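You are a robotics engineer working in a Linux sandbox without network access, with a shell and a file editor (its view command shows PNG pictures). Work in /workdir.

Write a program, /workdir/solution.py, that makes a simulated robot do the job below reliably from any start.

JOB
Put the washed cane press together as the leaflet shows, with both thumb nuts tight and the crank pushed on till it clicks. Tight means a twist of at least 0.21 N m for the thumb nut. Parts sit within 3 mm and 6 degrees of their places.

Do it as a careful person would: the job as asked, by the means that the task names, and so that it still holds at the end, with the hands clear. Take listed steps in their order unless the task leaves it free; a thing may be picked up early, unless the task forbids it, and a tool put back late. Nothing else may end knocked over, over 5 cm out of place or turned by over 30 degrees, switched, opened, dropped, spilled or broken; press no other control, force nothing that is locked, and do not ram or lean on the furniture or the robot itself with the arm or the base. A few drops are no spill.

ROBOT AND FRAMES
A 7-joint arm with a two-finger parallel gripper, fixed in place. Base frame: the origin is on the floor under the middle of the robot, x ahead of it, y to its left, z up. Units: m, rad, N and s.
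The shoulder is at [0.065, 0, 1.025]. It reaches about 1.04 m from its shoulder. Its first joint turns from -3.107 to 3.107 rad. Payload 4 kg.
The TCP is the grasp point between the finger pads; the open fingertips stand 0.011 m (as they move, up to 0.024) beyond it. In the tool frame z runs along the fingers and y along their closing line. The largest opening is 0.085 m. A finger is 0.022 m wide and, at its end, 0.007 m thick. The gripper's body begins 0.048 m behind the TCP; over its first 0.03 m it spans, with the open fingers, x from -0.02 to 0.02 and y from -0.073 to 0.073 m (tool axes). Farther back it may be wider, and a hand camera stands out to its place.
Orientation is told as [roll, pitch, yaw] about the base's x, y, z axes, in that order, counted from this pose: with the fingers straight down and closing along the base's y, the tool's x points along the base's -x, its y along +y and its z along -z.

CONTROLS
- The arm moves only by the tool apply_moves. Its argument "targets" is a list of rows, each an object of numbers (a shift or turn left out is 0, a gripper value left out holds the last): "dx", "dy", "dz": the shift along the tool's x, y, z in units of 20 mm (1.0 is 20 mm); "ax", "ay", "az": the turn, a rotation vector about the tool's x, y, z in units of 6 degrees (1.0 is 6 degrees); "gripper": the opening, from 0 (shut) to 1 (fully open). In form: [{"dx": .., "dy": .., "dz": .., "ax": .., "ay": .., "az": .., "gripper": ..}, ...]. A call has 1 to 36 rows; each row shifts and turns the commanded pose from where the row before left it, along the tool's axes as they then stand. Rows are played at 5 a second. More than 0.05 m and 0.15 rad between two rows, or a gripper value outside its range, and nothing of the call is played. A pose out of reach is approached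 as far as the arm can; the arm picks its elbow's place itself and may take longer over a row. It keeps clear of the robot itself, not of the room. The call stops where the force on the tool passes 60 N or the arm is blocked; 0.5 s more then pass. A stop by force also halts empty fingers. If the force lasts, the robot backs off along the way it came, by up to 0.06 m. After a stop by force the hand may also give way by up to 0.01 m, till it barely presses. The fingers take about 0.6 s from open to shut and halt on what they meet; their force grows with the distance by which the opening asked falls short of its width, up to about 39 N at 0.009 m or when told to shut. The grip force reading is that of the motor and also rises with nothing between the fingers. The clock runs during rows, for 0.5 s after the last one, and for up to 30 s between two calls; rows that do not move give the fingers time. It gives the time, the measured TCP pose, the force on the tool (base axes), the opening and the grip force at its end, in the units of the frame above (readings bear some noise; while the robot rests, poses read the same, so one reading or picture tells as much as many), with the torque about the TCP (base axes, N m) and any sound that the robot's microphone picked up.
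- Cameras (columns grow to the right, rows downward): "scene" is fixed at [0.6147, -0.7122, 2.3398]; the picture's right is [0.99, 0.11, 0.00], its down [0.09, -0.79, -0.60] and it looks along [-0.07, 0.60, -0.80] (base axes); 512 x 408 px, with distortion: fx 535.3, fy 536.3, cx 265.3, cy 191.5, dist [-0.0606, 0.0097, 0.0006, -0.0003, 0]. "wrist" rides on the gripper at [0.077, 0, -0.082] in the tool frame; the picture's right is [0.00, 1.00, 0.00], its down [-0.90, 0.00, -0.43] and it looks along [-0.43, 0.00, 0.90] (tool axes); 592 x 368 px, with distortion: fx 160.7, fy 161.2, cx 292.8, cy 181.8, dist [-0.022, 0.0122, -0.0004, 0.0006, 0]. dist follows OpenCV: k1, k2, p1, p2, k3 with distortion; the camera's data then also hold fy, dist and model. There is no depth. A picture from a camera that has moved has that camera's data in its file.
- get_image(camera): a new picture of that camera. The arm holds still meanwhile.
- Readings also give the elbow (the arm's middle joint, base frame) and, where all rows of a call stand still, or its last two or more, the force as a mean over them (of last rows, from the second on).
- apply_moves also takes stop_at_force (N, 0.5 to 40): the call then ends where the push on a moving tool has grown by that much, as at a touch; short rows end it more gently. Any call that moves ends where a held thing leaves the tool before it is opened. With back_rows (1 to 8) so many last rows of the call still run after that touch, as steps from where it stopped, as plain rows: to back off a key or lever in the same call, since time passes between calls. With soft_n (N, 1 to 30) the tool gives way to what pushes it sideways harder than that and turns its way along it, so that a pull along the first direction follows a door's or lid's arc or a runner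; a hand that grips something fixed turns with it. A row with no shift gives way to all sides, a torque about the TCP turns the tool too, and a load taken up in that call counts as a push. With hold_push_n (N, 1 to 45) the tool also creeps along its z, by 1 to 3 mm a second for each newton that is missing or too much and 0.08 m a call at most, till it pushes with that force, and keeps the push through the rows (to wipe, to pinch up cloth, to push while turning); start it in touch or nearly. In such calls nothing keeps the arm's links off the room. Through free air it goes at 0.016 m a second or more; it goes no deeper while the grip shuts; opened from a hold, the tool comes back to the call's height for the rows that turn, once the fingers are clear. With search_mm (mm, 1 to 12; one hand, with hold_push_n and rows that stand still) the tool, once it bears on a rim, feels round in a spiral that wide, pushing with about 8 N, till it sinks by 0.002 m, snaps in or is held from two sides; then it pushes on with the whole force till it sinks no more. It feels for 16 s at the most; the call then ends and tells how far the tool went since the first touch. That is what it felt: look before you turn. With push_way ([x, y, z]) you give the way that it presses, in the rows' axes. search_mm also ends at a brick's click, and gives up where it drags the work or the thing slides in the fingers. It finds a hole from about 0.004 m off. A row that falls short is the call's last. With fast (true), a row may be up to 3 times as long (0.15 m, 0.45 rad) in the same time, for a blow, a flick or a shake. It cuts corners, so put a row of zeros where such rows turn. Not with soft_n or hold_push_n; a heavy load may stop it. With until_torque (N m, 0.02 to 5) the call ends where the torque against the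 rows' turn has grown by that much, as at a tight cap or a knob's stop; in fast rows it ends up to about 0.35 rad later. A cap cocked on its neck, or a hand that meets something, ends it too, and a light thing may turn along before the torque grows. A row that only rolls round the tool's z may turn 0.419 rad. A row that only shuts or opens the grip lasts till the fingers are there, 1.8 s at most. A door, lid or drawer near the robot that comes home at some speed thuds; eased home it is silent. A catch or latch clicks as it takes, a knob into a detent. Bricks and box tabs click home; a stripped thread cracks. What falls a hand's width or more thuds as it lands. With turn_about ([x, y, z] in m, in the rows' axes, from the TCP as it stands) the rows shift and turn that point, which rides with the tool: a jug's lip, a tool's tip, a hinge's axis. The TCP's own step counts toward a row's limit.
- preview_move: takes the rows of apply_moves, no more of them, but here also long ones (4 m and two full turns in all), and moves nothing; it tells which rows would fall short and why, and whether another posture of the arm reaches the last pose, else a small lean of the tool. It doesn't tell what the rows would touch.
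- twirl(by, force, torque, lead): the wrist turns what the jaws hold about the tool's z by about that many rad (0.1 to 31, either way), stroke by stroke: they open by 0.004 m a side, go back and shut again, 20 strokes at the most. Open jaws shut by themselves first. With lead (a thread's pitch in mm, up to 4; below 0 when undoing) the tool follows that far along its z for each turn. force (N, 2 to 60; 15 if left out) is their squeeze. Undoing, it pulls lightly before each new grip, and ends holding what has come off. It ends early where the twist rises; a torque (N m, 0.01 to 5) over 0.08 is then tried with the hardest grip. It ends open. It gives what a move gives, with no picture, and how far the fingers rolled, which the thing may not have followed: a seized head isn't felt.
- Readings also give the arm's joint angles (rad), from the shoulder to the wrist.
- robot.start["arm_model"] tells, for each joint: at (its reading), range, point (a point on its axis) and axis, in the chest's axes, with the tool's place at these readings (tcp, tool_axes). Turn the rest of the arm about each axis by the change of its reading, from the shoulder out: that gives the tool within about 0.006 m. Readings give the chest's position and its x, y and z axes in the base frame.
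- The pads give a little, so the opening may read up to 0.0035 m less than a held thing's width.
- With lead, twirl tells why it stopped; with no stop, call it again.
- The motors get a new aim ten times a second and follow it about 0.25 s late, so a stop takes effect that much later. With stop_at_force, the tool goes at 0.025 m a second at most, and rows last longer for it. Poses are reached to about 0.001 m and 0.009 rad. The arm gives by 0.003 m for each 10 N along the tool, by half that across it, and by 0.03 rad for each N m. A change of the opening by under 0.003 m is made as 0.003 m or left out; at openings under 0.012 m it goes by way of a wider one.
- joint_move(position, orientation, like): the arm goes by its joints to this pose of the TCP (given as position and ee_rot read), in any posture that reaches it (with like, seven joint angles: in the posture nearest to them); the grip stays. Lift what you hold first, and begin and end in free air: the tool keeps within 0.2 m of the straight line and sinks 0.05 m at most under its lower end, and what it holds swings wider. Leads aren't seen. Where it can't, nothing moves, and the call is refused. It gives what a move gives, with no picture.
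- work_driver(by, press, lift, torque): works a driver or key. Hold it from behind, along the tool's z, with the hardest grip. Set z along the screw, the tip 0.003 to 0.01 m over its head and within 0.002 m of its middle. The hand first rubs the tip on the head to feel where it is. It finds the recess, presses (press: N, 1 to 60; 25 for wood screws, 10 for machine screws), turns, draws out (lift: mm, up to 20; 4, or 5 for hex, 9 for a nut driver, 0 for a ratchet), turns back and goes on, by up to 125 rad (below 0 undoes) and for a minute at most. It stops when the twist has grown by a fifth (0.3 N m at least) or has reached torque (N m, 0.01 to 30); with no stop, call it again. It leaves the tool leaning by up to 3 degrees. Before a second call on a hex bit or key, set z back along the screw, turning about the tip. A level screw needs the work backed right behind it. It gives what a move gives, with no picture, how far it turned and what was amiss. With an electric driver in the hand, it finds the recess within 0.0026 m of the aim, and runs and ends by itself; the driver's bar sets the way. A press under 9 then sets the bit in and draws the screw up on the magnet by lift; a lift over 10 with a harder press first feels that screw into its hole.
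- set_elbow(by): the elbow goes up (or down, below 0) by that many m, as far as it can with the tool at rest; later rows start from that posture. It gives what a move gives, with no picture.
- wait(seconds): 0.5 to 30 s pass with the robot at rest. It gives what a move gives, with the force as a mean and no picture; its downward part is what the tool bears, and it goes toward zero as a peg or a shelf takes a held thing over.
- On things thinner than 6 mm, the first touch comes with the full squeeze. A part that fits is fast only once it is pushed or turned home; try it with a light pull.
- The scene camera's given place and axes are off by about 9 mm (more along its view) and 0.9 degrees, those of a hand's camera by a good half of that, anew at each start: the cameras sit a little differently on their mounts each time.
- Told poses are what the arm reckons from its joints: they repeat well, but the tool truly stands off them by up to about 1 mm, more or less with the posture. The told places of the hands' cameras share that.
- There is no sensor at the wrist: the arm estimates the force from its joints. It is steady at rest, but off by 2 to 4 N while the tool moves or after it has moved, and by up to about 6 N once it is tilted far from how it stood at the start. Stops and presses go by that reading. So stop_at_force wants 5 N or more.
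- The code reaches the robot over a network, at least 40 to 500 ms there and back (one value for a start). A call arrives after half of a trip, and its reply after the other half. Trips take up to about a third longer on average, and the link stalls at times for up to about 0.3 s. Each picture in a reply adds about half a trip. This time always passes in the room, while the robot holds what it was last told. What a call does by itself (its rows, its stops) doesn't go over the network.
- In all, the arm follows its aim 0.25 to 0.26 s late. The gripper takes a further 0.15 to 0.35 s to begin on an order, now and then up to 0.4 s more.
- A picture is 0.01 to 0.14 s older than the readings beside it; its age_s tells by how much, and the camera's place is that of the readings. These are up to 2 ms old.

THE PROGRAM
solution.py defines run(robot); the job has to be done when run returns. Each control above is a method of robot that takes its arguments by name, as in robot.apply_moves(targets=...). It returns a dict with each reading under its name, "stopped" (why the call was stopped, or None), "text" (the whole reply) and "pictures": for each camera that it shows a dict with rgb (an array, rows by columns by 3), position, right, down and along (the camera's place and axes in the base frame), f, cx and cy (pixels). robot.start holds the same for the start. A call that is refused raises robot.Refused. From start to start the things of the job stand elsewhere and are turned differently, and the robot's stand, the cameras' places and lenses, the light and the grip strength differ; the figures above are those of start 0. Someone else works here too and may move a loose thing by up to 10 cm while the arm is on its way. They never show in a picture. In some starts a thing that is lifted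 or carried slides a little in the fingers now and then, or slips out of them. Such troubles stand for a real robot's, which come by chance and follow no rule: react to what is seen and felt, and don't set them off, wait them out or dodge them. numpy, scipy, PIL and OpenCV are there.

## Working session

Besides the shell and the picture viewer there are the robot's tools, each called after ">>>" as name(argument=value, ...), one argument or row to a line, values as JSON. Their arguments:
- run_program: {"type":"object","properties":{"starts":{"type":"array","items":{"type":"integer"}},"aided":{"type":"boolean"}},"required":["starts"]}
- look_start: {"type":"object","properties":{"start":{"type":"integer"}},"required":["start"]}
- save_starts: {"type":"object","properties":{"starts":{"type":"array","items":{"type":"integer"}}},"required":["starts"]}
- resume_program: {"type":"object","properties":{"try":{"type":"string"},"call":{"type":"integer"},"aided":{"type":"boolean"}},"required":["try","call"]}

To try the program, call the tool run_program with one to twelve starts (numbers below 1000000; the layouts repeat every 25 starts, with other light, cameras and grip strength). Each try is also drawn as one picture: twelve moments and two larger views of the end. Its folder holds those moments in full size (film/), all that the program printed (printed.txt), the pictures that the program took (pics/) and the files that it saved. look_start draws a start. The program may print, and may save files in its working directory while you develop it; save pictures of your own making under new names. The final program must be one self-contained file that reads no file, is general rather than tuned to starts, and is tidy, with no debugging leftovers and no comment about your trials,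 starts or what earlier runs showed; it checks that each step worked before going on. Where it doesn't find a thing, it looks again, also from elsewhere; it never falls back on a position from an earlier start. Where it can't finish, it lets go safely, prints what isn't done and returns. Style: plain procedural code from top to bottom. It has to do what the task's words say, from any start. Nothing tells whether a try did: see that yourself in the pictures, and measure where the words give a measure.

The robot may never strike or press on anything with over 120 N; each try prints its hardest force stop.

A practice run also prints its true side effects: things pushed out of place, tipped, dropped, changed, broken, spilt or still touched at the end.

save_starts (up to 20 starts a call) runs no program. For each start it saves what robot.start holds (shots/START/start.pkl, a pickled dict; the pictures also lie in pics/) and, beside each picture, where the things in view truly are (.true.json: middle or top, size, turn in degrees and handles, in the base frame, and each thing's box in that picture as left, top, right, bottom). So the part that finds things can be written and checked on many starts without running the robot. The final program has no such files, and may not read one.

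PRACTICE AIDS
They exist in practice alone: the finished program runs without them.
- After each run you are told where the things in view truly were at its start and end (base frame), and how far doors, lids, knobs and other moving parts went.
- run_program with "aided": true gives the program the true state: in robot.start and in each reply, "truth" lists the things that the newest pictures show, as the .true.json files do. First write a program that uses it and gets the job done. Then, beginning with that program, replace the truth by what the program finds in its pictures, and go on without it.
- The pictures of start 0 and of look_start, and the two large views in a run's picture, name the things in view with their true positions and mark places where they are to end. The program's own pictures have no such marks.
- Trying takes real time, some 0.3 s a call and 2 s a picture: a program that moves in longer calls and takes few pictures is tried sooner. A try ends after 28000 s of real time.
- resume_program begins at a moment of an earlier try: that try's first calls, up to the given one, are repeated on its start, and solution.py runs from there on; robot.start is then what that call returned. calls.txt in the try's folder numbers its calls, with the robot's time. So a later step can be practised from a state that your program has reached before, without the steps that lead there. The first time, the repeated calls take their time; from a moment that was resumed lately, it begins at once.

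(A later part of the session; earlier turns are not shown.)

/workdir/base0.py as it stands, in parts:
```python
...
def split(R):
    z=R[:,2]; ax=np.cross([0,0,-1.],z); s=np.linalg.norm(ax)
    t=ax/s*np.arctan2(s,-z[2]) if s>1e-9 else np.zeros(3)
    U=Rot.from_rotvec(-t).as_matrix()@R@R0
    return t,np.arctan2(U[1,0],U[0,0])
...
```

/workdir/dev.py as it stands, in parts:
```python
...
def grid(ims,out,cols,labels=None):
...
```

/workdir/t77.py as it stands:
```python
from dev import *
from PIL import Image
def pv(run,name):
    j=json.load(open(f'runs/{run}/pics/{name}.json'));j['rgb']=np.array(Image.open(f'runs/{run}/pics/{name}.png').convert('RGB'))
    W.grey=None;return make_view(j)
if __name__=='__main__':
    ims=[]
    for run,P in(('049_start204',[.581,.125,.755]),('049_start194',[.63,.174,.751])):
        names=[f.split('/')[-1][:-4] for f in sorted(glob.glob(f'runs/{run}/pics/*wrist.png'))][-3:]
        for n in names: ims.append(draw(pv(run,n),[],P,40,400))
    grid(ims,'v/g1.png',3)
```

>>> run_program(
  starts=[276,277,278,279,280,281,282,283,284,285,286,298],
)

```text
start 276: the program ran to its end; ended at 1314 s after 598 calls; force stops 0; side effects: none; picture: runs/068_start276/film.png
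truly, at the start (base frame, m): juice pan middle [0.281, 0.4, 0.756], turned 114.0 degrees; pulp strainer middle [0.408, 0.521, 0.766], turned -178.0 degrees; drive roller middle [0.599, 0.192, 0.773], turned 88.0 degrees; bearing block middle [0.569, 0.039, 0.758], turned -158.0 degrees; bearing block middle [0.48, 0.146, 0.758], turned -130.0 degrees; pressure roller middle [0.673, 0.25, 0.773], turned 39.0 degrees; top yoke middle [0.274, 0.692, 0.771], turned -72.0 degrees; thumb nut middle [0.159, 0.587, 0.749], turned -44.0 degrees; thumb nut middle [0.236, 0.558, 0.749], turned -118.0 degrees; press crank middle [0.727, 0.036, 0.753], turned 74.0 degrees; roller cradle middle [0.633, 0.227, 0.749], turned -60.0 degrees
truly, at the end (base frame, m): juice pan middle [0.509, 0.367, 0.768], turned -45.0 degrees; pulp strainer middle [0.47, 0.327, 0.782], turned 135.0 degrees; drive roller middle [0.539, 0.38, 0.855], turned -135.0 degrees; bearing block middle [0.491, 0.428, 0.881], turned -45.0 degrees; bearing block middle [0.569, 0.35, 0.881], turned -45.0 degrees; pressure roller middle [0.531, 0.389, 0.908], turned 45.0 degrees; top yoke middle [0.53, 0.388, 0.945], turned 135.0 degrees; thumb nut middle [0.589, 0.37, 0.955], turned -93.0 degrees; thumb nut middle [0.472, 0.408, 0.955], turned -143.0 degrees; press crank middle [0.62, 0.301, 0.814], turned 45.0 degrees; roller cradle middle [0.631, 0.226, 0.749], turned -60.0 degrees; leaflet middle [0.854, 0.389, 0.873], turned -58.0 degrees
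Setback: the yoke left the fingers
The press is put together.

start 277: the program ran to its end; ended at 1184 s after 547 calls; force stops 0; side effects: none; picture: runs/068_start277/film.png
truly, at the start (base frame, m): juice pan middle [0.356, 0.513, 0.756], turned 13.0 degrees; pulp strainer middle [0.46, 0.219, 0.766], turned -138.0 degrees; drive roller middle [0.496, -0.116, 0.773], turned 21.0 degrees; bearing block middle [0.343, 0.271, 0.758], turned -13.0 degrees; bearing block middle [0.645, 0.067, 0.758], turned 35.0 degrees; pressure roller middle [0.58, -0.161, 0.773], turned -27.0 degrees; top yoke middle [0.658, 0.339, 0.771], turned -116.0 degrees; thumb nut middle [0.45, 0.312, 0.749], turned 25.0 degrees; thumb nut middle [0.558, 0.209, 0.749], turned -60.0 degrees; press crank middle [0.345, -0.211, 0.753], turned -7.0 degrees
truly, at the end (base frame, m): juice pan middle [0.52, 0.049, 0.768], turned -90.0 degrees; pulp strainer middle [0.465, 0.05, 0.782], turned -90.0 degrees; drive roller middle [0.55, 0.037, 0.855], turned -180.0 degrees; bearing block middle [0.55, -0.004, 0.881], turned -90.0 degrees; bearing block middle [0.55, 0.106, 0.881], turned 90.0 degrees; pressure roller middle [0.55, 0.051, 0.908], turned 180.0 degrees; top yoke middle [0.55, 0.05, 0.945], turned -90.0 degrees; thumb nut middle [0.522, 0.105, 0.955], turned -23.0 degrees; thumb nut middle [0.578, -0.005, 0.955], turned -95.0 degrees; press crank middle [0.549, -0.075, 0.814], turned 180.0 degrees; roller cradle middle [0.54, -0.132, 0.749], turned -126.0 degrees; leaflet middle [0.847, -0.244, 0.873], turned -85.0 degrees
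The press is put together.

start 278: the program ran to its end; ended at 1101 s after 501 calls; force stops 0; side effects: none; picture: runs/068_start278/film.png
truly, at the start (base frame, m): juice pan middle [0.283, 0.298, 0.756], turned 79.0 degrees; pulp strainer middle [0.65, 0.504, 0.766], turned -117.0 degrees; drive roller middle [0.713, 0.156, 0.773], turned 118.0 degrees; bearing block middle [0.537, 0.173, 0.758], turned -15.0 degrees; bearing block middle [0.606, 0.077, 0.758], turned -27.0 degrees; pressure roller middle [0.747, 0.244, 0.773], turned 69.0 degrees; top yoke middle [0.377, 0.461, 0.767], turned 56.0 degrees; thumb nut middle [0.168, 0.515, 0.749], turned -51.0 degrees; thumb nut middle [0.08, 0.553, 0.749], turned 35.0 degrees; press crank middle [0.687, -0.049, 0.753], turned 43.0 degrees
truly, at the end (base frame, m): juice pan middle [0.51, 0.297, 0.768], turned -45.0 degrees; pulp strainer middle [0.47, 0.258, 0.782], turned 135.0 degrees; drive roller middle [0.539, 0.309, 0.855], turned -135.0 degrees; bearing block middle [0.569, 0.28, 0.881], turned -45.0 degrees; pressure roller middle [0.53, 0.319, 0.908], turned 45.0 degrees; top yoke middle [0.53, 0.317, 0.945], turned -45.0 degrees; thumb nut middle [0.589, 0.299, 0.955], turned -139.0 degrees; thumb nut middle [0.472, 0.337, 0.955], turned -20.0 degrees; press crank middle [0.619, 0.229, 0.814], turned 48.0 degrees; roller cradle middle [0.723, 0.201, 0.749], turned -30.0 degrees; leaflet middle [0.91, 0.351, 0.873], turned -43.0 degrees
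The press is put together.

start 279: the program ran to its end; ended at 1274 s after 521 calls; force stops 0; side effects: none; picture: runs/068_start279/film.png
truly, at the start (base frame, m): juice pan middle [0.37, 0.22, 0.756], turned -15.0 degrees; pulp strainer middle [0.579, -0.002, 0.766], turned -83.0 degrees; drive roller middle [0.555, -0.368, 0.773], turned 27.0 degrees; bearing block middle [0.682, -0.134, 0.758], turned 146.0 degrees; bearing block middle [0.417, -0.005, 0.758], turned 165.0 degrees; pressure roller middle [0.643, -0.404, 0.773], turned -22.0 degrees; top yoke middle [0.393, -0.115, 0.767], turned 10.0 degrees; thumb nut middle [0.506, 0.254, 0.749], turned -86.0 degrees; thumb nut middle [0.371, 0.073, 0.749], turned 61.0 degrees; press crank middle [0.355, -0.552, 0.753], turned -6.0 degrees
truly, at the end (base frame, m): juice pan middle [0.519, -0.199, 0.768], turned -90.0 degrees; pulp strainer middle [0.464, -0.2, 0.782], turned -90.0 degrees; drive roller middle [0.55, -0.213, 0.855], turned -180.0 degrees; bearing block middle [0.55, -0.254, 0.881], turned 90.0 degrees; pressure roller middle [0.55, -0.199, 0.908], turned -180.0 degrees; top yoke middle [0.55, -0.2, 0.945], turned -90.0 degrees; thumb nut middle [0.578, -0.255, 0.955], turned -158.0 degrees; thumb nut middle [0.522, -0.145, 0.955], turned 20.0 degrees; press crank middle [0.549, -0.325, 0.814], turned 180.0 degrees; roller cradle middle [0.601, -0.379, 0.749], turned -120.0 degrees; leaflet middle [0.845, -0.384, 0.873], turned -90.0 degrees
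The press is put together.

start 280: the program ran to its end; ended at 1310 s after 587 calls; force stops 0; side effects: none; picture: runs/068_start280/film.png
truly, at the start (base frame, m): juice pan middle [0.188, 0.344, 0.756], turned -142.0 degrees; pulp strainer middle [0.395, 0.404, 0.766], turned 142.0 degrees; drive roller middle [0.747, 0.074, 0.773], turned 125.0 degrees; bearing block middle [0.5, 0.43, 0.758], turned -10.0 degrees; bearing block middle [0.442, 0.182, 0.758], turned -6.0 degrees; pressure roller middle [0.77, 0.166, 0.773], turned 77.0 degrees; top yoke middle [0.19, 0.577, 0.767], turned -155.0 degrees; thumb nut middle [0.334, 0.184, 0.749], turned 76.0 degrees; thumb nut middle [0.355, 0.262, 0.749], turned 37.0 degrees; press crank middle [0.716, -0.117, 0.753], turned 73.0 degrees
truly, at the end (base frame, m): juice pan middle [0.545, 0.262, 0.768], turned -45.0 degrees; pulp strainer middle [0.505, 0.223, 0.782], turned 135.0 degrees; drive roller middle [0.575, 0.274, 0.855], turned -135.0 degrees; bearing block middle [0.605, 0.244, 0.881], turned -45.0 degrees; bearing block middle [0.527, 0.322, 0.881], turned -45.0 degrees; pressure roller middle [0.565, 0.283, 0.908], turned 45.0 degrees; top yoke middle [0.566, 0.283, 0.945], turned 135.0 degrees; thumb nut middle [0.507, 0.302, 0.955], turned 86.0 degrees; thumb nut middle [0.624, 0.264, 0.955], turned 16.0 degrees; press crank middle [0.654, 0.194, 0.814], turned -135.0 degrees; roller cradle middle [0.752, 0.123, 0.749], turned -22.0 degrees; leaflet middle [0.967, 0.283, 0.873], turned -48.0 degrees
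Setback: the block left the fingers
The press is put together.

start 281: the program ran to its end; ended at 1249 s after 515 calls; force stops 0; side effects: none; picture: runs/068_start281/film.png
truly, at the start (base frame, m): juice pan middle [0.472, 0.49, 0.756], turned 118.0 degrees; pulp strainer middle [0.663, 0.423, 0.766], turned 9.0 degrees; drive roller middle [0.632, 0.174, 0.773], turned 78.0 degrees; bearing block middle [0.239, 0.303, 0.758], turned -26.0 degrees; bearing block middle [0.363, 0.288, 0.758], turned 61.0 degrees; pressure roller middle [0.716, 0.219, 0.773], turned 29.0 degrees; top yoke middle [0.332, 0.636, 0.766], turned 171.0 degrees; thumb nut middle [0.232, 0.47, 0.749], turned -62.0 degrees; thumb nut middle [0.087, 0.421, 0.749], turned 81.0 degrees; press crank middle [0.677, -0.011, 0.753], turned 35.0 degrees
truly, at the end (base frame, m): juice pan middle [0.509, 0.297, 0.768], turned -44.0 degrees; pulp strainer middle [0.47, 0.257, 0.782], turned -45.0 degrees; drive roller middle [0.539, 0.309, 0.855], turned -135.0 degrees; bearing block middle [0.569, 0.279, 0.881], turned 135.0 degrees; pressure roller middle [0.53, 0.319, 0.908], turned -135.0 degrees; top yoke middle [0.531, 0.319, 0.945], turned 135.0 degrees; thumb nut middle [0.472, 0.337, 0.955], turned -95.0 degrees; thumb nut middle [0.589, 0.299, 0.955], turned -10.0 degrees; press crank middle [0.62, 0.23, 0.814], turned 45.0 degrees; roller cradle middle [0.67, 0.202, 0.749], turned -70.0 degrees; leaflet middle [0.942, 0.293, 0.873], turned -35.0 degrees
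The press is put together.

start 282: the program ran to its end; ended at 1444 s after 604 calls; force stops 0; side effects: none; picture: runs/068_start282/film.png
truly, at the start (base frame, m): juice pan middle [0.378, 0.36, 0.756], turned -28.0 degrees; pulp strainer middle [0.618, 0.476, 0.766], turned 147.0 degrees; drive roller middle [0.676, 0.189, 0.773], turned 120.0 degrees; bearing block middle [0.534, 0.131, 0.758], turned -136.0 degrees; bearing block middle [0.566, 0.088, 0.758], turned 140.0 degrees; pressure roller middle [0.707, 0.279, 0.773], turned 71.0 degrees; top yoke middle [0.483, 0.668, 0.767], turned -42.0 degrees; thumb nut middle [0.245, 0.442, 0.749], turned -17.0 degrees; thumb nut middle [0.189, 0.397, 0.749], turned 15.0 degrees; press crank middle [0.663, -0.019, 0.753], turned 37.0 degrees
truly, at the end (base frame, m): juice pan middle [0.544, 0.332, 0.768], turned -45.0 degrees; pulp strainer middle [0.505, 0.292, 0.782], turned 135.0 degrees; drive roller middle [0.574, 0.344, 0.855], turned -135.0 degrees; bearing block middle [0.604, 0.315, 0.881], turned -45.0 degrees; pressure roller middle [0.566, 0.354, 0.908], turned 45.0 degrees; top yoke middle [0.566, 0.354, 0.945], turned -45.0 degrees; thumb nut middle [0.507, 0.373, 0.955], turned 75.0 degrees; thumb nut middle [0.624, 0.334, 0.955], turned -11.0 degrees; press crank middle [0.655, 0.266, 0.814], turned 45.0 degrees; roller cradle middle [0.685, 0.237, 0.749], turned -28.0 degrees; leaflet middle [0.957, 0.357, 0.873], turned -53.0 degrees
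Setback: the nut left the fingers
The press is put together.

start 283: the program ran to its end; ended at 1215 s after 552 calls; force stops 0; side effects: none; picture: runs/068_start283/film.png
truly, at the start (base frame, m): juice pan middle [0.372, 0.398, 0.756], turned 137.0 degrees; pulp strainer middle [0.605, 0.57, 0.766], turned -61.0 degrees; drive roller middle [0.684, 0.134, 0.773], turned 89.0 degrees; bearing block middle [0.574, -0.074, 0.758], turned 161.0 degrees; bearing block middle [0.295, 0.476, 0.758], turned 7.0 degrees; pressure roller middle [0.758, 0.194, 0.773], turned 40.0 degrees; top yoke middle [0.369, 0.702, 0.77], turned -76.0 degrees; thumb nut middle [0.381, 0.238, 0.749], turned -127.0 degrees; thumb nut middle [0.246, 0.337, 0.749], turned -61.0 degrees; press crank middle [0.73, -0.049, 0.753], turned 47.0 degrees; roller cradle middle [0.718, 0.17, 0.749], turned -59.0 degrees
truly, at the end (base frame, m): juice pan middle [0.511, 0.296, 0.768], turned -45.0 degrees; pulp strainer middle [0.471, 0.256, 0.782], turned -45.0 degrees; drive roller middle [0.539, 0.309, 0.855], turned -135.0 degrees; bearing block middle [0.491, 0.357, 0.881], turned 135.0 degrees; bearing block middle [0.569, 0.28, 0.881], turned -45.0 degrees; pressure roller middle [0.53, 0.319, 0.908], turned -135.0 degrees; top yoke middle [0.531, 0.318, 0.945], turned 135.0 degrees; thumb nut middle [0.472, 0.337, 0.955], turned -129.0 degrees; thumb nut middle [0.589, 0.299, 0.955], turned -106.0 degrees; press crank middle [0.618, 0.229, 0.814], turned -135.0 degrees; roller cradle middle [0.716, 0.17, 0.749], turned -59.0 degrees; leaflet middle [0.915, 0.347, 0.873], turned -52.0 degrees
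Setback: the yoke left the fingers
The press is put together.

start 284: the program ran to its end; ended at 1180 s after 513 calls; force stops 0; side effects: none; picture: runs/068_start284/film.png
truly, at the start (base frame, m): juice pan middle [0.329, 0.416, 0.756], turned 116.0 degrees; pulp strainer middle [0.637, 0.455, 0.766], turned -43.0 degrees; drive roller middle [0.608, 0.224, 0.773], turned 109.0 degrees; bearing block middle [0.207, 0.466, 0.758], turned -160.0 degrees; bearing block middle [0.42, 0.11, 0.758], turned 115.0 degrees; pressure roller middle [0.656, 0.306, 0.773], turned 60.0 degrees; top yoke middle [0.119, 0.711, 0.767], turned 130.0 degrees; thumb nut middle [0.32, 0.17, 0.749], turned 73.0 degrees; thumb nut middle [0.516, 0.556, 0.749], turned -157.0 degrees; press crank middle [0.724, 0.053, 0.753], turned 50.0 degrees
truly, at the end (base frame, m): juice pan middle [0.475, 0.333, 0.768], turned -45.0 degrees; pulp strainer middle [0.435, 0.293, 0.782], turned -45.0 degrees; drive roller middle [0.504, 0.345, 0.855], turned -135.0 degrees; bearing block middle [0.456, 0.393, 0.881], turned 135.0 degrees; bearing block middle [0.534, 0.315, 0.881], turned 135.0 degrees; pressure roller middle [0.495, 0.353, 0.908], turned 45.0 degrees; top yoke middle [0.495, 0.354, 0.945], turned -45.0 degrees; thumb nut middle [0.436, 0.373, 0.955], turned 78.0 degrees; thumb nut middle [0.554, 0.334, 0.955], turned 175.0 degrees; press crank middle [0.583, 0.265, 0.814], turned -136.0 degrees; roller cradle middle [0.626, 0.269, 0.749], turned -39.0 degrees; leaflet middle [0.932, 0.339, 0.873], turned -41.0 degrees
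The press is put together.

start 285: the program ran to its end; ended at 1203 s after 550 calls; force stops 0; side effects: none; picture: runs/068_start285/film.png
truly, at the start (base frame, m): juice pan middle [0.486, 0.486, 0.756], turned 89.0 degrees; pulp strainer middle [0.253, 0.367, 0.766], turned -165.0 degrees; drive roller middle [0.644, 0.181, 0.773], turned 116.0 degrees; bearing block middle [0.433, 0.168, 0.758], turned -56.0 degrees; bearing block middle [0.296, 0.267, 0.758], turned 2.0 degrees; pressure roller middle [0.681, 0.268, 0.773], turned 68.0 degrees; top yoke middle [0.219, 0.548, 0.766], turned 73.0 degrees; thumb nut middle [0.421, 0.649, 0.749], turned -163.0 degrees; thumb nut middle [0.119, 0.408, 0.749], turned 172.0 degrees; press crank middle [0.737, -0.038, 0.753], turned 8.0 degrees
truly, at the end (base frame, m): juice pan middle [0.509, 0.296, 0.768], turned -46.0 degrees; pulp strainer middle [0.469, 0.256, 0.782], turned 135.0 degrees; drive roller middle [0.539, 0.309, 0.855], turned -135.0 degrees; bearing block middle [0.569, 0.28, 0.881], turned -45.0 degrees; pressure roller middle [0.529, 0.318, 0.908], turned -135.0 degrees; top yoke middle [0.531, 0.318, 0.945], turned -45.0 degrees; thumb nut middle [0.589, 0.299, 0.955], turned 148.0 degrees; thumb nut middle [0.472, 0.337, 0.955], turned 113.0 degrees; press crank middle [0.618, 0.229, 0.814], turned -135.0 degrees; roller cradle middle [0.656, 0.228, 0.749], turned -31.0 degrees; leaflet middle [0.864, 0.405, 0.873], turned -42.0 degrees
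The press is put together.

start 286: the program ran to its end; ended at 1868 s after 873 calls; force stops 0; side effects: none; picture: runs/068_start286/film.png
truly, at the start (base frame, m): juice pan middle [0.305, 0.25, 0.756], turned -152.0 degrees; pulp strainer middle [0.418, 0.389, 0.766], turned 46.0 degrees; drive roller middle [0.568, 0.116, 0.773], turned 69.0 degrees; bearing block middle [0.153, 0.508, 0.758], turned 97.0 degrees; bearing block middle [0.368, 0.126, 0.758], turned -84.0 degrees; pressure roller middle [0.658, 0.148, 0.773], turned 20.0 degrees; top yoke middle [0.207, 0.672, 0.767], turned -74.0 degrees; thumb nut middle [0.352, 0.441, 0.749], turned 85.0 degrees; thumb nut middle [0.46, 0.555, 0.749], turned 102.0 degrees; press crank middle [0.788, -0.012, 0.753], turned 37.0 degrees
truly, at the end (base frame, m): juice pan middle [0.509, 0.296, 0.768], turned -45.0 degrees; pulp strainer middle [0.47, 0.256, 0.782], turned -44.0 degrees; drive roller middle [0.54, 0.309, 0.855], turned -135.0 degrees; bearing block middle [0.569, 0.28, 0.881], turned -45.0 degrees; pressure roller middle [0.53, 0.318, 0.908], turned 45.0 degrees; top yoke middle [0.532, 0.318, 0.945], turned 135.0 degrees; thumb nut middle [0.472, 0.337, 0.955], turned 52.0 degrees; thumb nut middle [0.589, 0.299, 0.955], turned 44.0 degrees; press crank middle [0.619, 0.229, 0.814], turned -135.0 degrees; roller cradle middle [0.61, 0.138, 0.749], turned -78.0 degrees; leaflet middle [0.885, 0.246, 0.873], turned -43.0 degrees
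Setback: the pan isn't seen clearly
Setback: the block left the fingers
Setback: the block left the fingers
Setback: the crank left the fingers
Setback: the crank left the fingers
Setback: the crank left the fingers
The press is put together.

start 298: the program ran to its end; ended at 1146 s after 532 calls; force stops 0; side effects: none; picture: runs/068_start298/film.png
truly, at the start (base frame, m): juice pan middle [0.327, 0.36, 0.756], turned 107.0 degrees; pulp strainer middle [0.515, 0.326, 0.766], turned 165.0 degrees; drive roller middle [0.479, -0.041, 0.773], turned 47.0 degrees; bearing block middle [0.394, 0.015, 0.758], turned -28.0 degrees; bearing block middle [0.662, 0.239, 0.758], turned 1.0 degrees; pressure roller middle [0.574, -0.045, 0.773], turned -2.0 degrees; top yoke middle [0.355, 0.609, 0.767], turned -25.0 degrees; thumb nut middle [0.269, 0.144, 0.749], turned -136.0 degrees; thumb nut middle [0.494, 0.405, 0.749], turned -160.0 degrees; press crank middle [0.312, -0.081, 0.753], turned -14.0 degrees; roller cradle middle [0.528, -0.036, 0.749], turned -101.0 degrees; leaflet middle [0.742, -0.055, 0.873], turned -91.0 degrees
truly, at the end (base frame, m): juice pan middle [0.47, 0.201, 0.768], turned -90.0 degrees; pulp strainer middle [0.414, 0.201, 0.782], turned -90.0 degrees; drive roller middle [0.5, 0.187, 0.855], turned 180.0 degrees; bearing block middle [0.5, 0.256, 0.881], turned -90.0 degrees; bearing block middle [0.5, 0.146, 0.881], turned -90.0 degrees; pressure roller middle [0.499, 0.201, 0.908], turned 0.0 degrees; top yoke middle [0.5, 0.201, 0.945], turned 90.0 degrees; thumb nut middle [0.472, 0.255, 0.955], turned -180.0 degrees; thumb nut middle [0.528, 0.145, 0.955], turned 159.0 degrees; press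 crank middle [0.498, 0.075, 0.814], turned 180.0 degrees; roller cradle middle [0.526, -0.036, 0.749], turned -100.0 degrees; leaflet middle [0.742, -0.055, 0.873], turned -91.0 degrees
The press is put together.
```

>>> run_program(
  starts=[287,288,289,290,291,292,293,294,295,296,297,299],
)

```text
start 287: the program ran to its end; ended at 1138 s after 534 calls; force stops 0; side effects: none; picture: runs/069_start287/film.png
truly, at the start (base frame, m): juice pan middle [0.277, 0.473, 0.756], turned 135.0 degrees; pulp strainer middle [0.402, 0.556, 0.766], turned 148.0 degrees; drive roller middle [0.595, 0.242, 0.773], turned 106.0 degrees; bearing block middle [0.193, 0.544, 0.758], turned -88.0 degrees; bearing block middle [0.331, 0.197, 0.758], turned -159.0 degrees; pressure roller middle [0.647, 0.322, 0.773], turned 58.0 degrees; top yoke middle [0.33, 0.71, 0.77], turned -115.0 degrees; thumb nut middle [0.135, 0.411, 0.749], turned -144.0 degrees; thumb nut middle [0.223, 0.342, 0.749], turned 0.0 degrees; press crank middle [0.529, 0.119, 0.753], turned 61.0 degrees
truly, at the end (base frame, m): juice pan middle [0.439, 0.367, 0.768], turned -45.0 degrees; pulp strainer middle [0.4, 0.328, 0.782], turned -45.0 degrees; drive roller middle [0.469, 0.38, 0.855], turned -135.0 degrees; bearing block middle [0.421, 0.428, 0.881], turned -45.0 degrees; bearing block middle [0.499, 0.35, 0.881], turned 135.0 degrees; pressure roller middle [0.459, 0.389, 0.908], turned 45.0 degrees; top yoke middle [0.46, 0.389, 0.945], turned 135.0 degrees; thumb nut middle [0.518, 0.37, 0.955], turned 166.0 degrees; thumb nut middle [0.401, 0.408, 0.955], turned -35.0 degrees; press crank middle [0.548, 0.3, 0.814], turned -135.0 degrees; roller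 cradle middle [0.615, 0.285, 0.749], turned -41.0 degrees; leaflet middle [0.752, 0.459, 0.873], turned -50.0 degrees
The press is put together.

start 288: the program ran to its end; ended at 1205 s after 535 calls; force stops 0; side effects: none; picture: runs/069_start288/film.png
truly, at the start (base frame, m): juice pan middle [0.261, 0.343, 0.756], turned 118.0 degrees; pulp strainer middle [0.325, 0.514, 0.766], turned -71.0 degrees; drive roller middle [0.653, 0.174, 0.773], turned 97.0 degrees; bearing block middle [0.21, 0.483, 0.758], turned 176.0 degrees; bearing block middle [0.344, 0.208, 0.758], turned 31.0 degrees; pressure roller middle [0.717, 0.244, 0.773], turned 48.0 degrees; top yoke middle [0.246, 0.669, 0.77], turned 90.0 degrees; thumb nut middle [0.538, 0.58, 0.749], turned 117.0 degrees; thumb nut middle [0.127, 0.441, 0.749], turned -13.0 degrees; press crank middle [0.754, 0.032, 0.753], turned 37.0 degrees
truly, at the end (base frame, m): juice pan middle [0.474, 0.331, 0.768], turned -45.0 degrees; pulp strainer middle [0.434, 0.292, 0.782], turned 135.0 degrees; drive roller middle [0.504, 0.344, 0.855], turned -135.0 degrees; bearing block middle [0.534, 0.315, 0.881], turned -45.0 degrees; pressure roller middle [0.495, 0.354, 0.908], turned 45.0 degrees; top yoke middle [0.495, 0.353, 0.945], turned -45.0 degrees; thumb nut middle [0.554, 0.334, 0.955], turned 90.0 degrees; thumb nut middle [0.436, 0.373, 0.955], turned -76.0 degrees; press crank middle [0.584, 0.265, 0.814], turned 45.0 degrees; roller cradle middle [0.679, 0.213, 0.749], turned -51.0 degrees; leaflet middle [0.864, 0.343, 0.873], turned -46.0 degrees
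Setback: the strainer left the fingers
The press is put together.

start 289: the program ran to its end; ended at 1381 s after 555 calls; force stops 0; side effects: none; picture: runs/069_start289/film.png
truly, at the start (base frame, m): juice pan middle [0.223, 0.397, 0.756], turned 12.0 degrees; pulp strainer middle [0.473, 0.599, 0.766], turned -42.0 degrees; drive roller middle [0.516, 0.209, 0.773], turned 98.0 degrees; bearing block middle [0.325, 0.249, 0.758], turned -150.0 degrees; pressure roller middle [0.579, 0.28, 0.773], turned 49.0 degrees; top yoke middle [0.267, 0.677, 0.77], turned -29.0 degrees; thumb nut middle [0.191, 0.576, 0.749], turned 79.0 degrees; thumb nut middle [0.376, 0.551, 0.749], turned -52.0 degrees; press crank middle [0.591, 0.009, 0.753], turned 58.0 degrees; roller cradle middle [0.543, 0.25, 0.749], turned -50.0 degrees
truly, at the end (base frame, m): juice pan middle [0.438, 0.368, 0.768], turned -45.0 degrees; pulp strainer middle [0.398, 0.328, 0.782], turned -45.0 degrees; drive roller middle [0.469, 0.378, 0.855], turned -135.0 degrees; bearing block middle [0.499, 0.35, 0.881], turned 135.0 degrees; pressure roller middle [0.461, 0.389, 0.908], turned 45.0 degrees; top yoke middle [0.459, 0.389, 0.945], turned 135.0 degrees; thumb nut middle [0.401, 0.408, 0.955], turned 21.0 degrees; thumb nut middle [0.518, 0.37, 0.955], turned -80.0 degrees; press crank middle [0.549, 0.299, 0.814], turned 46.0 degrees; roller cradle middle [0.542, 0.25, 0.749], turned -50.0 degrees; leaflet middle [0.802, 0.388, 0.873], turned -31.0 degrees
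The press is put together.

start 290: the program ran to its end; ended at 1301 s after 518 calls; force stops 0; side effects: none; picture: runs/069_start290/film.png
truly, at the start (base frame, m): juice pan middle [0.284, 0.348, 0.756], turned 130.0 degrees; pulp strainer middle [0.51, 0.525, 0.766], turned -106.0 degrees; drive roller middle [0.662, 0.186, 0.773], turned 109.0 degrees; bearing block middle [0.492, 0.1, 0.758], turned 57.0 degrees; bearing block middle [0.532, 0.221, 0.758], turned 105.0 degrees; pressure roller middle [0.709, 0.268, 0.773], turned 60.0 degrees; top yoke middle [0.181, 0.653, 0.77], turned 14.0 degrees; thumb nut middle [0.198, 0.387, 0.749], turned -48.0 degrees; thumb nut middle [0.178, 0.477, 0.749], turned -102.0 degrees; press crank middle [0.68, -0.013, 0.753], turned 28.0 degrees
truly, at the end (base frame, m): juice pan middle [0.474, 0.333, 0.768], turned -45.0 degrees; pulp strainer middle [0.435, 0.294, 0.782], turned 135.0 degrees; drive roller middle [0.504, 0.345, 0.855], turned -135.0 degrees; bearing block middle [0.534, 0.315, 0.881], turned 135.0 degrees; bearing block middle [0.456, 0.393, 0.881], turned 135.0 degrees; pressure roller middle [0.495, 0.353, 0.908], turned 45.0 degrees; top yoke middle [0.495, 0.354, 0.945], turned -45.0 degrees; thumb nut middle [0.436, 0.373, 0.955], turned -81.0 degrees; thumb nut middle [0.554, 0.334, 0.955], turned -155.0 degrees; press crank middle [0.583, 0.264, 0.814], turned -135.0 degrees; roller cradle middle [0.679, 0.231, 0.749], turned -39.0 degrees; leaflet middle [0.899, 0.323, 0.873], turned -48.0 degrees
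The press is put together.

start 291: the program ran to its end; ended at 1129 s after 531 calls; force stops 0; side effects: none; picture: runs/069_start291/film.png
truly, at the start (base frame, m): juice pan middle [0.297, 0.326, 0.756], turned -123.0 degrees; pulp strainer middle [0.551, 0.459, 0.766], turned 134.0 degrees; drive roller middle [0.542, 0.099, 0.773], turned 105.0 degrees; bearing block middle [0.153, 0.425, 0.758], turned 80.0 degrees; bearing block middle [0.378, 0.152, 0.758], turned -143.0 degrees; pressure roller middle [0.595, 0.178, 0.773], turned 57.0 degrees; top yoke middle [0.123, 0.595, 0.767], turned -154.0 degrees; thumb nut middle [0.361, 0.485, 0.749], turned -23.0 degrees; thumb nut middle [0.489, 0.645, 0.749], turned 102.0 degrees; press crank middle [0.696, -0.007, 0.753], turned 35.0 degrees
truly, at the end (base frame, m): juice pan middle [0.508, 0.296, 0.768], turned -45.0 degrees; pulp strainer middle [0.469, 0.256, 0.782], turned 135.0 degrees; drive roller middle [0.539, 0.308, 0.855], turned -135.0 degrees; bearing block middle [0.569, 0.28, 0.881], turned 135.0 degrees; bearing block middle [0.491, 0.357, 0.881], turned -45.0 degrees; pressure roller middle [0.53, 0.319, 0.908], turned 45.0 degrees; top yoke middle [0.53, 0.318, 0.945], turned 135.0 degrees; thumb nut middle [0.472, 0.337, 0.955], turned -55.0 degrees; thumb nut middle [0.589, 0.299, 0.955], turned 44.0 degrees; press crank middle [0.619, 0.229, 0.814], turned -136.0 degrees; roller cradle middle [0.562, 0.143, 0.749], turned -42.0 degrees; leaflet middle [0.902, 0.198, 0.873], turned -62.0 degrees
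The press is put together.

start 292: the program ran to its end; ended at 1215 s after 539 calls; force stops 0; side effects: none; picture: runs/069_start292/film.png
truly, at the start (base frame, m): juice pan middle [0.385, 0.16, 0.756], turned -83.0 degrees; pulp strainer middle [0.369, 0.036, 0.766], turned -141.0 degrees; drive roller middle [0.482, -0.298, 0.773], turned 40.0 degrees; bearing block middle [0.365, -0.316, 0.758], turned -60.0 degrees; bearing block middle [0.344, -0.099, 0.758], turned 107.0 degrees; pressure roller middle [0.575, -0.314, 0.773], turned -9.0 degrees; top yoke middle [0.623, 0.133, 0.766], turned -102.0 degrees; thumb nut middle [0.544, 0.003, 0.749], turned -171.0 degrees; thumb nut middle [0.5, 0.317, 0.749], turned -100.0 degrees; press crank middle [0.505, -0.504, 0.753], turned 23.0 degrees
truly, at the end (base frame, m): juice pan middle [0.521, -0.101, 0.768], turned -90.0 degrees; pulp strainer middle [0.465, -0.101, 0.782], turned 90.0 degrees; drive roller middle [0.55, -0.113, 0.855], turned 180.0 degrees; bearing block middle [0.55, -0.155, 0.881], turned -90.0 degrees; pressure roller middle [0.549, -0.1, 0.908], turned 0.0 degrees; top yoke middle [0.55, -0.1, 0.945], turned -90.0 degrees; thumb nut middle [0.522, -0.045, 0.955], turned 52.0 degrees; thumb nut middle [0.578, -0.155, 0.955], turned -169.0 degrees; press crank middle [0.549, -0.225, 0.814], turned 180.0 degrees; roller cradle middle [0.529, -0.299, 0.749], turned -108.0 degrees; leaflet middle [0.774, -0.314, 0.873], turned -93.0 degrees
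The press is put together.

start 293: the program ran to its end; ended at 1183 s after 524 calls; force stops 0; side effects: none; picture: runs/069_start293/film.png
truly, at the start (base frame, m): juice pan middle [0.413, -0.06, 0.756], turned -91.0 degrees; pulp strainer middle [0.605, 0.013, 0.766], turned -37.0 degrees; drive roller middle [0.495, -0.38, 0.773], turned 55.0 degrees; bearing block middle [0.301, -0.276, 0.758], turned 149.0 degrees; bearing block middle [0.323, -0.153, 0.758], turned 33.0 degrees; pressure roller middle [0.589, -0.372, 0.773], turned 6.0 degrees; top yoke middle [0.381, 0.168, 0.767], turned -96.0 degrees; thumb nut middle [0.592, 0.247, 0.749], turned 139.0 degrees; thumb nut middle [0.647, -0.136, 0.749], turned 160.0 degrees; press crank middle [0.476, -0.563, 0.753], turned -36.0 degrees; roller cradle middle [0.542, -0.369, 0.749], turned -93.0 degrees
truly, at the end (base frame, m): juice pan middle [0.521, -0.2, 0.768], turned -90.0 degrees; pulp strainer middle [0.464, -0.2, 0.782], turned -90.0 degrees; drive roller middle [0.55, -0.213, 0.855], turned -180.0 degrees; bearing block middle [0.55, -0.255, 0.881], turned -90.0 degrees; pressure roller middle [0.549, -0.2, 0.908], turned 0.0 degrees; top yoke middle [0.55, -0.201, 0.945], turned 90.0 degrees; thumb nut middle [0.578, -0.255, 0.955], turned 69.0 degrees; thumb nut middle [0.522, -0.145, 0.955], turned 117.0 degrees; press crank middle [0.55, -0.326, 0.814], turned 178.0 degrees; roller cradle middle [0.542, -0.369, 0.749], turned -93.0 degrees; leaflet middle [0.778, -0.468, 0.873], turned -84.0 degrees
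The press is put together.

start 294: the program ran to its end; ended at 1289 s after 592 calls; force stops 0; side effects: none; picture: runs/069_start294/film.png
truly, at the start (base frame, m): juice pan middle [0.37, 0.344, 0.756], turned 161.0 degrees; pulp strainer middle [0.547, 0.495, 0.766], turned 80.0 degrees; drive roller middle [0.705, 0.114, 0.773], turned 138.0 degrees; bearing block middle [0.559, 0.08, 0.758], turned -96.0 degrees; bearing block middle [0.451, 0.093, 0.758], turned 51.0 degrees; pressure roller middle [0.707, 0.209, 0.773], turned 89.0 degrees; top yoke middle [0.369, 0.692, 0.767], turned 106.0 degrees; thumb nut middle [0.266, 0.414, 0.749], turned -70.0 degrees; thumb nut middle [0.134, 0.461, 0.749], turned 106.0 degrees; press crank middle [0.752, -0.097, 0.753], turned 67.0 degrees
truly, at the end (base frame, m): juice pan middle [0.546, 0.261, 0.768], turned -45.0 degrees; pulp strainer middle [0.506, 0.221, 0.782], turned -45.0 degrees; drive roller middle [0.575, 0.274, 0.855], turned -135.0 degrees; bearing block middle [0.604, 0.244, 0.881], turned 135.0 degrees; pressure roller middle [0.565, 0.283, 0.908], turned 45.0 degrees; top yoke middle [0.566, 0.281, 0.945], turned -45.0 degrees; thumb nut middle [0.507, 0.302, 0.955], turned -103.0 degrees; thumb nut middle [0.624, 0.264, 0.955], turned 31.0 degrees; press crank middle [0.655, 0.195, 0.814], turned 45.0 degrees; roller cradle middle [0.698, 0.162, 0.749], turned -10.0 degrees; leaflet middle [0.934, 0.344, 0.873], turned -45.0 degrees
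The press is put together.

start 295: the program ran to its end; ended at 1462 s after 568 calls; force stops 0; side effects: none; picture: runs/069_start295/film.png
truly, at the start (base frame, m): juice pan middle [0.388, 0.091, 0.756], turned -22.0 degrees; pulp strainer middle [0.682, 0.049, 0.766], turned -165.0 degrees; drive roller middle [0.578, -0.258, 0.773], turned 44.0 degrees; bearing block middle [0.442, -0.151, 0.758], turned 68.0 degrees; bearing block middle [0.369, -0.065, 0.758], turned 130.0 degrees; pressure roller middle [0.673, -0.267, 0.773], turned -5.0 degrees; top yoke middle [0.688, 0.368, 0.767], turned -47.0 degrees; thumb nut middle [0.383, 0.412, 0.749], turned 167.0 degrees; thumb nut middle [0.416, 0.266, 0.749], turned 167.0 degrees; press crank middle [0.412, -0.402, 0.753], turned 10.0 degrees
truly, at the end (base frame, m): juice pan middle [0.519, -0.05, 0.768], turned -90.0 degrees; pulp strainer middle [0.464, -0.049, 0.782], turned 90.0 degrees; drive roller middle [0.55, -0.063, 0.855], turned 180.0 degrees; bearing block middle [0.55, 0.006, 0.881], turned 90.0 degrees; bearing block middle [0.55, -0.104, 0.881], turned 90.0 degrees; pressure roller middle [0.549, -0.05, 0.908], turned 0.0 degrees; top yoke middle [0.55, -0.05, 0.945], turned -90.0 degrees; thumb nut middle [0.578, -0.105, 0.955], turned 95.0 degrees; thumb nut middle [0.522, 0.005, 0.955], turned 125.0 degrees; press crank middle [0.552, -0.175, 0.814], turned 0.0 degrees; roller cradle middle [0.622, -0.255, 0.749], turned -103.0 degrees; leaflet middle [0.846, -0.341, 0.873], turned -88.0 degrees
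Setback: the block left the fingers
The press is put together.

start 296: the program ran to its end; ended at 1318 s after 632 calls; force stops 0; side effects: none; picture: runs/069_start296/film.png
truly, at the start (base frame, m): juice pan middle [0.446, -0.029, 0.756], turned -112.0 degrees; pulp strainer middle [0.721, -0.052, 0.766], turned -73.0 degrees; drive roller middle [0.56, -0.467, 0.773], turned 33.0 degrees; bearing block middle [0.395, -0.256, 0.758], turned 178.0 degrees; bearing block middle [0.358, -0.338, 0.758], turned 1.0 degrees; pressure roller middle [0.651, -0.494, 0.773], turned -16.0 degrees; top yoke middle [0.513, 0.218, 0.767], turned -178.0 degrees; thumb nut middle [0.581, 0.01, 0.749], turned -45.0 degrees; thumb nut middle [0.403, 0.189, 0.749], turned -70.0 degrees; press crank middle [0.499, -0.63, 0.753], turned -11.0 degrees; yoke rest middle [0.56, 0.095, 0.752], turned -90.0 degrees
truly, at the end (base frame, m): juice pan middle [0.52, -0.25, 0.768], turned -89.0 degrees; pulp strainer middle [0.464, -0.251, 0.782], turned -90.0 degrees; drive roller middle [0.55, -0.263, 0.855], turned -180.0 degrees; bearing block middle [0.55, -0.305, 0.881], turned 90.0 degrees; pressure roller middle [0.549, -0.25, 0.908], turned 180.0 degrees; top yoke middle [0.55, -0.25, 0.945], turned 90.0 degrees; thumb nut middle [0.522, -0.195, 0.955], turned -84.0 degrees; thumb nut middle [0.578, -0.305, 0.955], turned -141.0 degrees; press crank middle [0.55, -0.375, 0.814], turned 180.0 degrees; roller cradle middle [0.607, -0.473, 0.749], turned -115.0 degrees; leaflet middle [0.838, -0.553, 0.873], turned -94.0 degrees
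Setback: the pan isn't seen clearly
The press is put together.

start 297: the program ran to its end; ended at 1278 s after 618 calls; force stops 0; side effects: none; picture: runs/069_start297/film.png
truly, at the start (base frame, m): juice pan middle [0.342, 0.297, 0.756], turned -42.0 degrees; pulp strainer middle [0.485, 0.114, 0.766], turned 39.0 degrees; drive roller middle [0.749, 0.055, 0.773], turned 116.0 degrees; bearing block middle [0.351, 0.427, 0.758], turned 91.0 degrees; bearing block middle [0.577, -0.039, 0.758], turned -50.0 degrees; pressure roller middle [0.788, 0.142, 0.773], turned 67.0 degrees; top yoke middle [0.505, 0.531, 0.77], turned 119.0 degrees; thumb nut middle [0.359, 0.1, 0.749], turned 71.0 degrees; thumb nut middle [0.242, 0.383, 0.749], turned 95.0 degrees; press crank middle [0.853, -0.084, 0.753], turned 67.0 degrees
truly, at the end (base frame, m): juice pan middle [0.579, 0.227, 0.768], turned -45.0 degrees; pulp strainer middle [0.54, 0.187, 0.782], turned -45.0 degrees; drive roller middle [0.61, 0.238, 0.855], turned -135.0 degrees; bearing block middle [0.64, 0.209, 0.881], turned -45.0 degrees; pressure roller middle [0.601, 0.248, 0.908], turned 45.0 degrees; top yoke middle [0.601, 0.247, 0.945], turned -45.0 degrees; thumb nut middle [0.542, 0.266, 0.955], turned 38.0 degrees; thumb nut middle [0.66, 0.228, 0.955], turned 46.0 degrees; press crank middle [0.69, 0.159, 0.814], turned 45.0 degrees; roller cradle middle [0.762, 0.102, 0.749], turned -32.0 degrees; leaflet middle [1.001, 0.21, 0.873], turned -43.0 degrees
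The press is put together.

start 299: the program ran to its end; ended at 1179 s after 518 calls; force stops 0; side effects: none; picture: runs/069_start299/film.png
truly, at the start (base frame, m): juice pan middle [0.478, 0.387, 0.756], turned -45.0 degrees; pulp strainer middle [0.23, 0.335, 0.766], turned -127.0 degrees; drive roller middle [0.705, 0.15, 0.773], turned 94.0 degrees; bearing block middle [0.322, 0.213, 0.758], turned 40.0 degrees; bearing block middle [0.464, 0.057, 0.758], turned -51.0 degrees; pressure roller middle [0.773, 0.217, 0.773], turned 45.0 degrees; top yoke middle [0.382, 0.651, 0.766], turned 15.0 degrees; thumb nut middle [0.33, 0.273, 0.749], turned -61.0 degrees; thumb nut middle [0.117, 0.405, 0.749], turned 117.0 degrees; press crank middle [0.653, -0.063, 0.753], turned 46.0 degrees
truly, at the end (base frame, m): juice pan middle [0.544, 0.261, 0.768], turned -45.0 degrees; pulp strainer middle [0.505, 0.221, 0.782], turned 135.0 degrees; drive roller middle [0.575, 0.274, 0.855], turned -135.0 degrees; bearing block middle [0.604, 0.244, 0.881], turned -45.0 degrees; bearing block middle [0.527, 0.322, 0.881], turned -45.0 degrees; pressure roller middle [0.566, 0.283, 0.908], turned -135.0 degrees; top yoke middle [0.566, 0.283, 0.945], turned -45.0 degrees; thumb nut middle [0.507, 0.302, 0.955], turned -76.0 degrees; thumb nut middle [0.624, 0.264, 0.955], turned 29.0 degrees; press crank middle [0.654, 0.194, 0.814], turned -136.0 degrees; roller cradle middle [0.733, 0.188, 0.749], turned -54.0 degrees; leaflet middle [0.993, 0.262, 0.873], turned -47.0 degrees
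The press is put together.
```

```bash
cd /workdir && cmp solution.py final_v13.py && cmp solution.py runs/069_start299/solution.py && echo same; grep -n -i "open(\|pickle\|truth\|debug\|start [0-9]\|trial\|time.sleep" solution.py; grep -n "^import\|^from\|print(" solution.py; cat runs/06[89]_start*/printed.txt | sort | uniq -c; grep -l "left the fingers" runs/06[89]_start*/printed.txt | wc -l; ls runs/069_start297/film | tail -4
cat > t107.py <<'E'
from t77 import *
import re
ims=[];lab=[]
for d in sorted(glob.glob('runs/06[89]_start*')):
    run=d.split('/')[1];n=sorted(glob.glob(d+'/pics/*wrist.png'))[-1].split('/')[-1][:-4]
    ims.append(cv2.resize(pv(run,n).rgb[10:368,170:420],(160,229),interpolation=cv2.INTER_AREA));lab.append(run[9:])
grid(ims,'v/g1.png',8,lab)
E
python t107.py
```

```text
same
7:from functools import lru_cache
8:from itertools import islice, product
9:from types import SimpleNamespace
11:import cv2
12:import numpy as np
13:from numpy.linalg import inv, norm
14:from scipy.ndimage import maximum_filter1d
15:from scipy.spatial import ConvexHull
16:from scipy.spatial.transform import Rotation
677:def footprint(solids, T, origin, shape):
694:        whole, tinted = footprint(model.solids, *patch), footprint([model.solids[k] for k in shows.solids], *patch)
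852:                free *= 1 - footprint(MODELS[other.kind].solids, other.pose, GRID[0, 0], free.shape)
1841:            print("Setback:", trouble)
1858:            print(f"Setback: the {kind} doesn't sit in its place")
1860:            print("Setback:", trouble)
1889:        print("Setback:", trouble)
1891:    print("Not done: " + ", ".join(kind for kind, _ in left) if left else "The press is put together.")
      4 Setback: the block left the fingers
      3 Setback: the crank left the fingers
      1 Setback: the nut left the fingers
      2 Setback: the pan isn't seen clearly
      1 Setback: the strainer left the fingers
      2 Setback: the yoke left the fingers
     24 The press is put together.
7
08_672s.png
09_938s.png
10_1104s.png
11_1278s.png
```

View /workdir/v/g1.png

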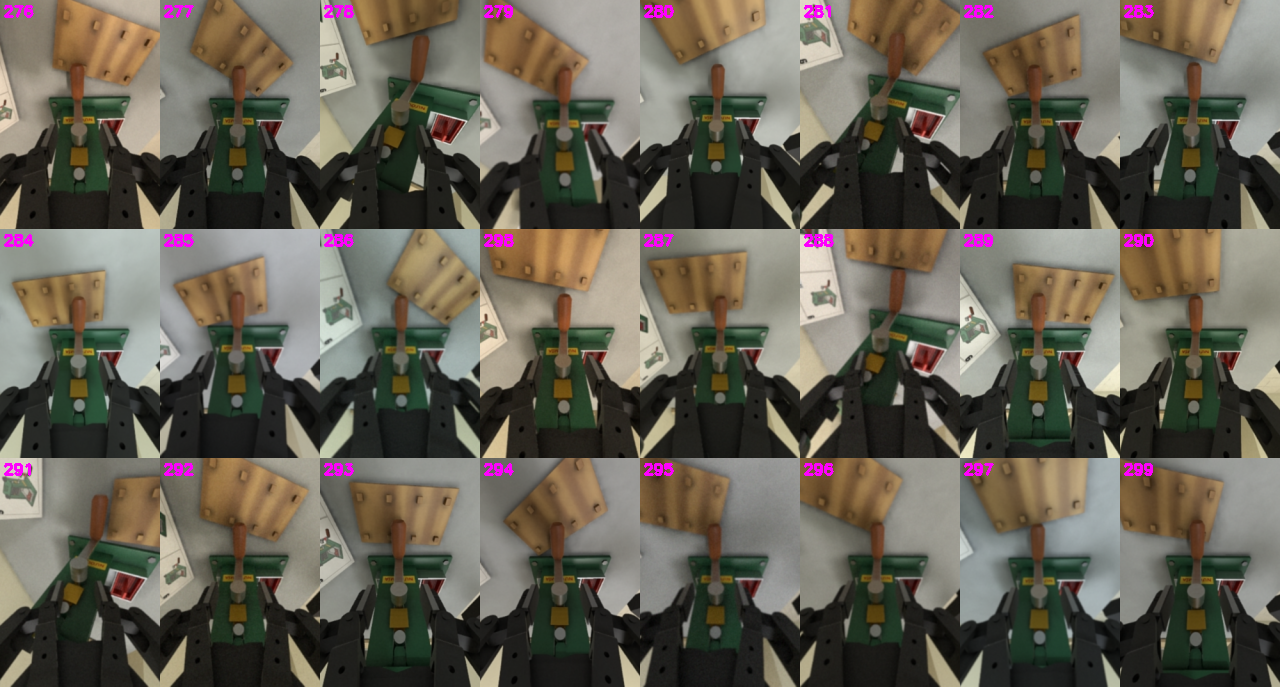

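View /workdir/runs/068_start286/film.png

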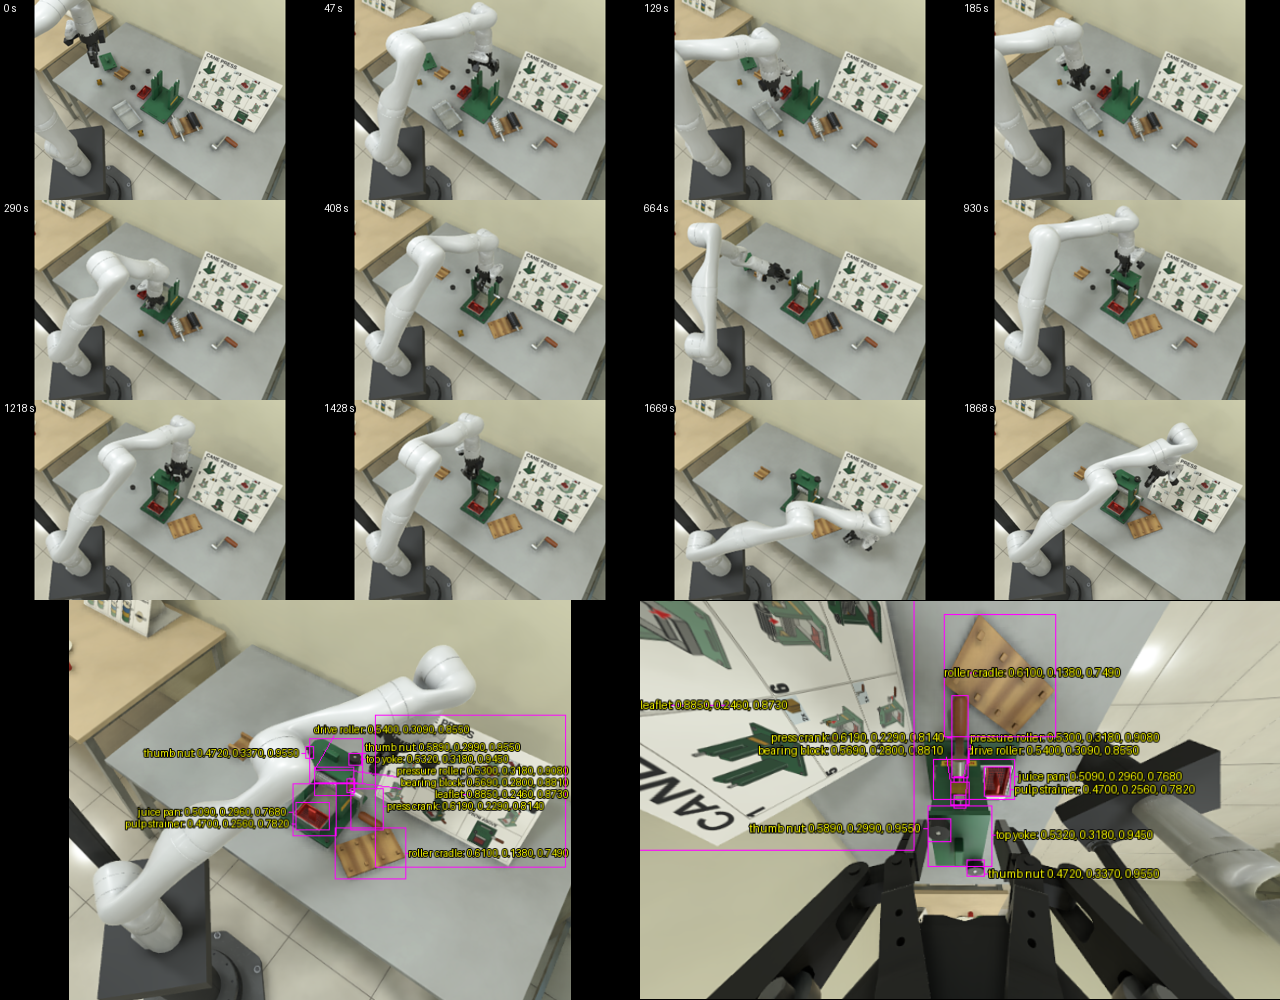

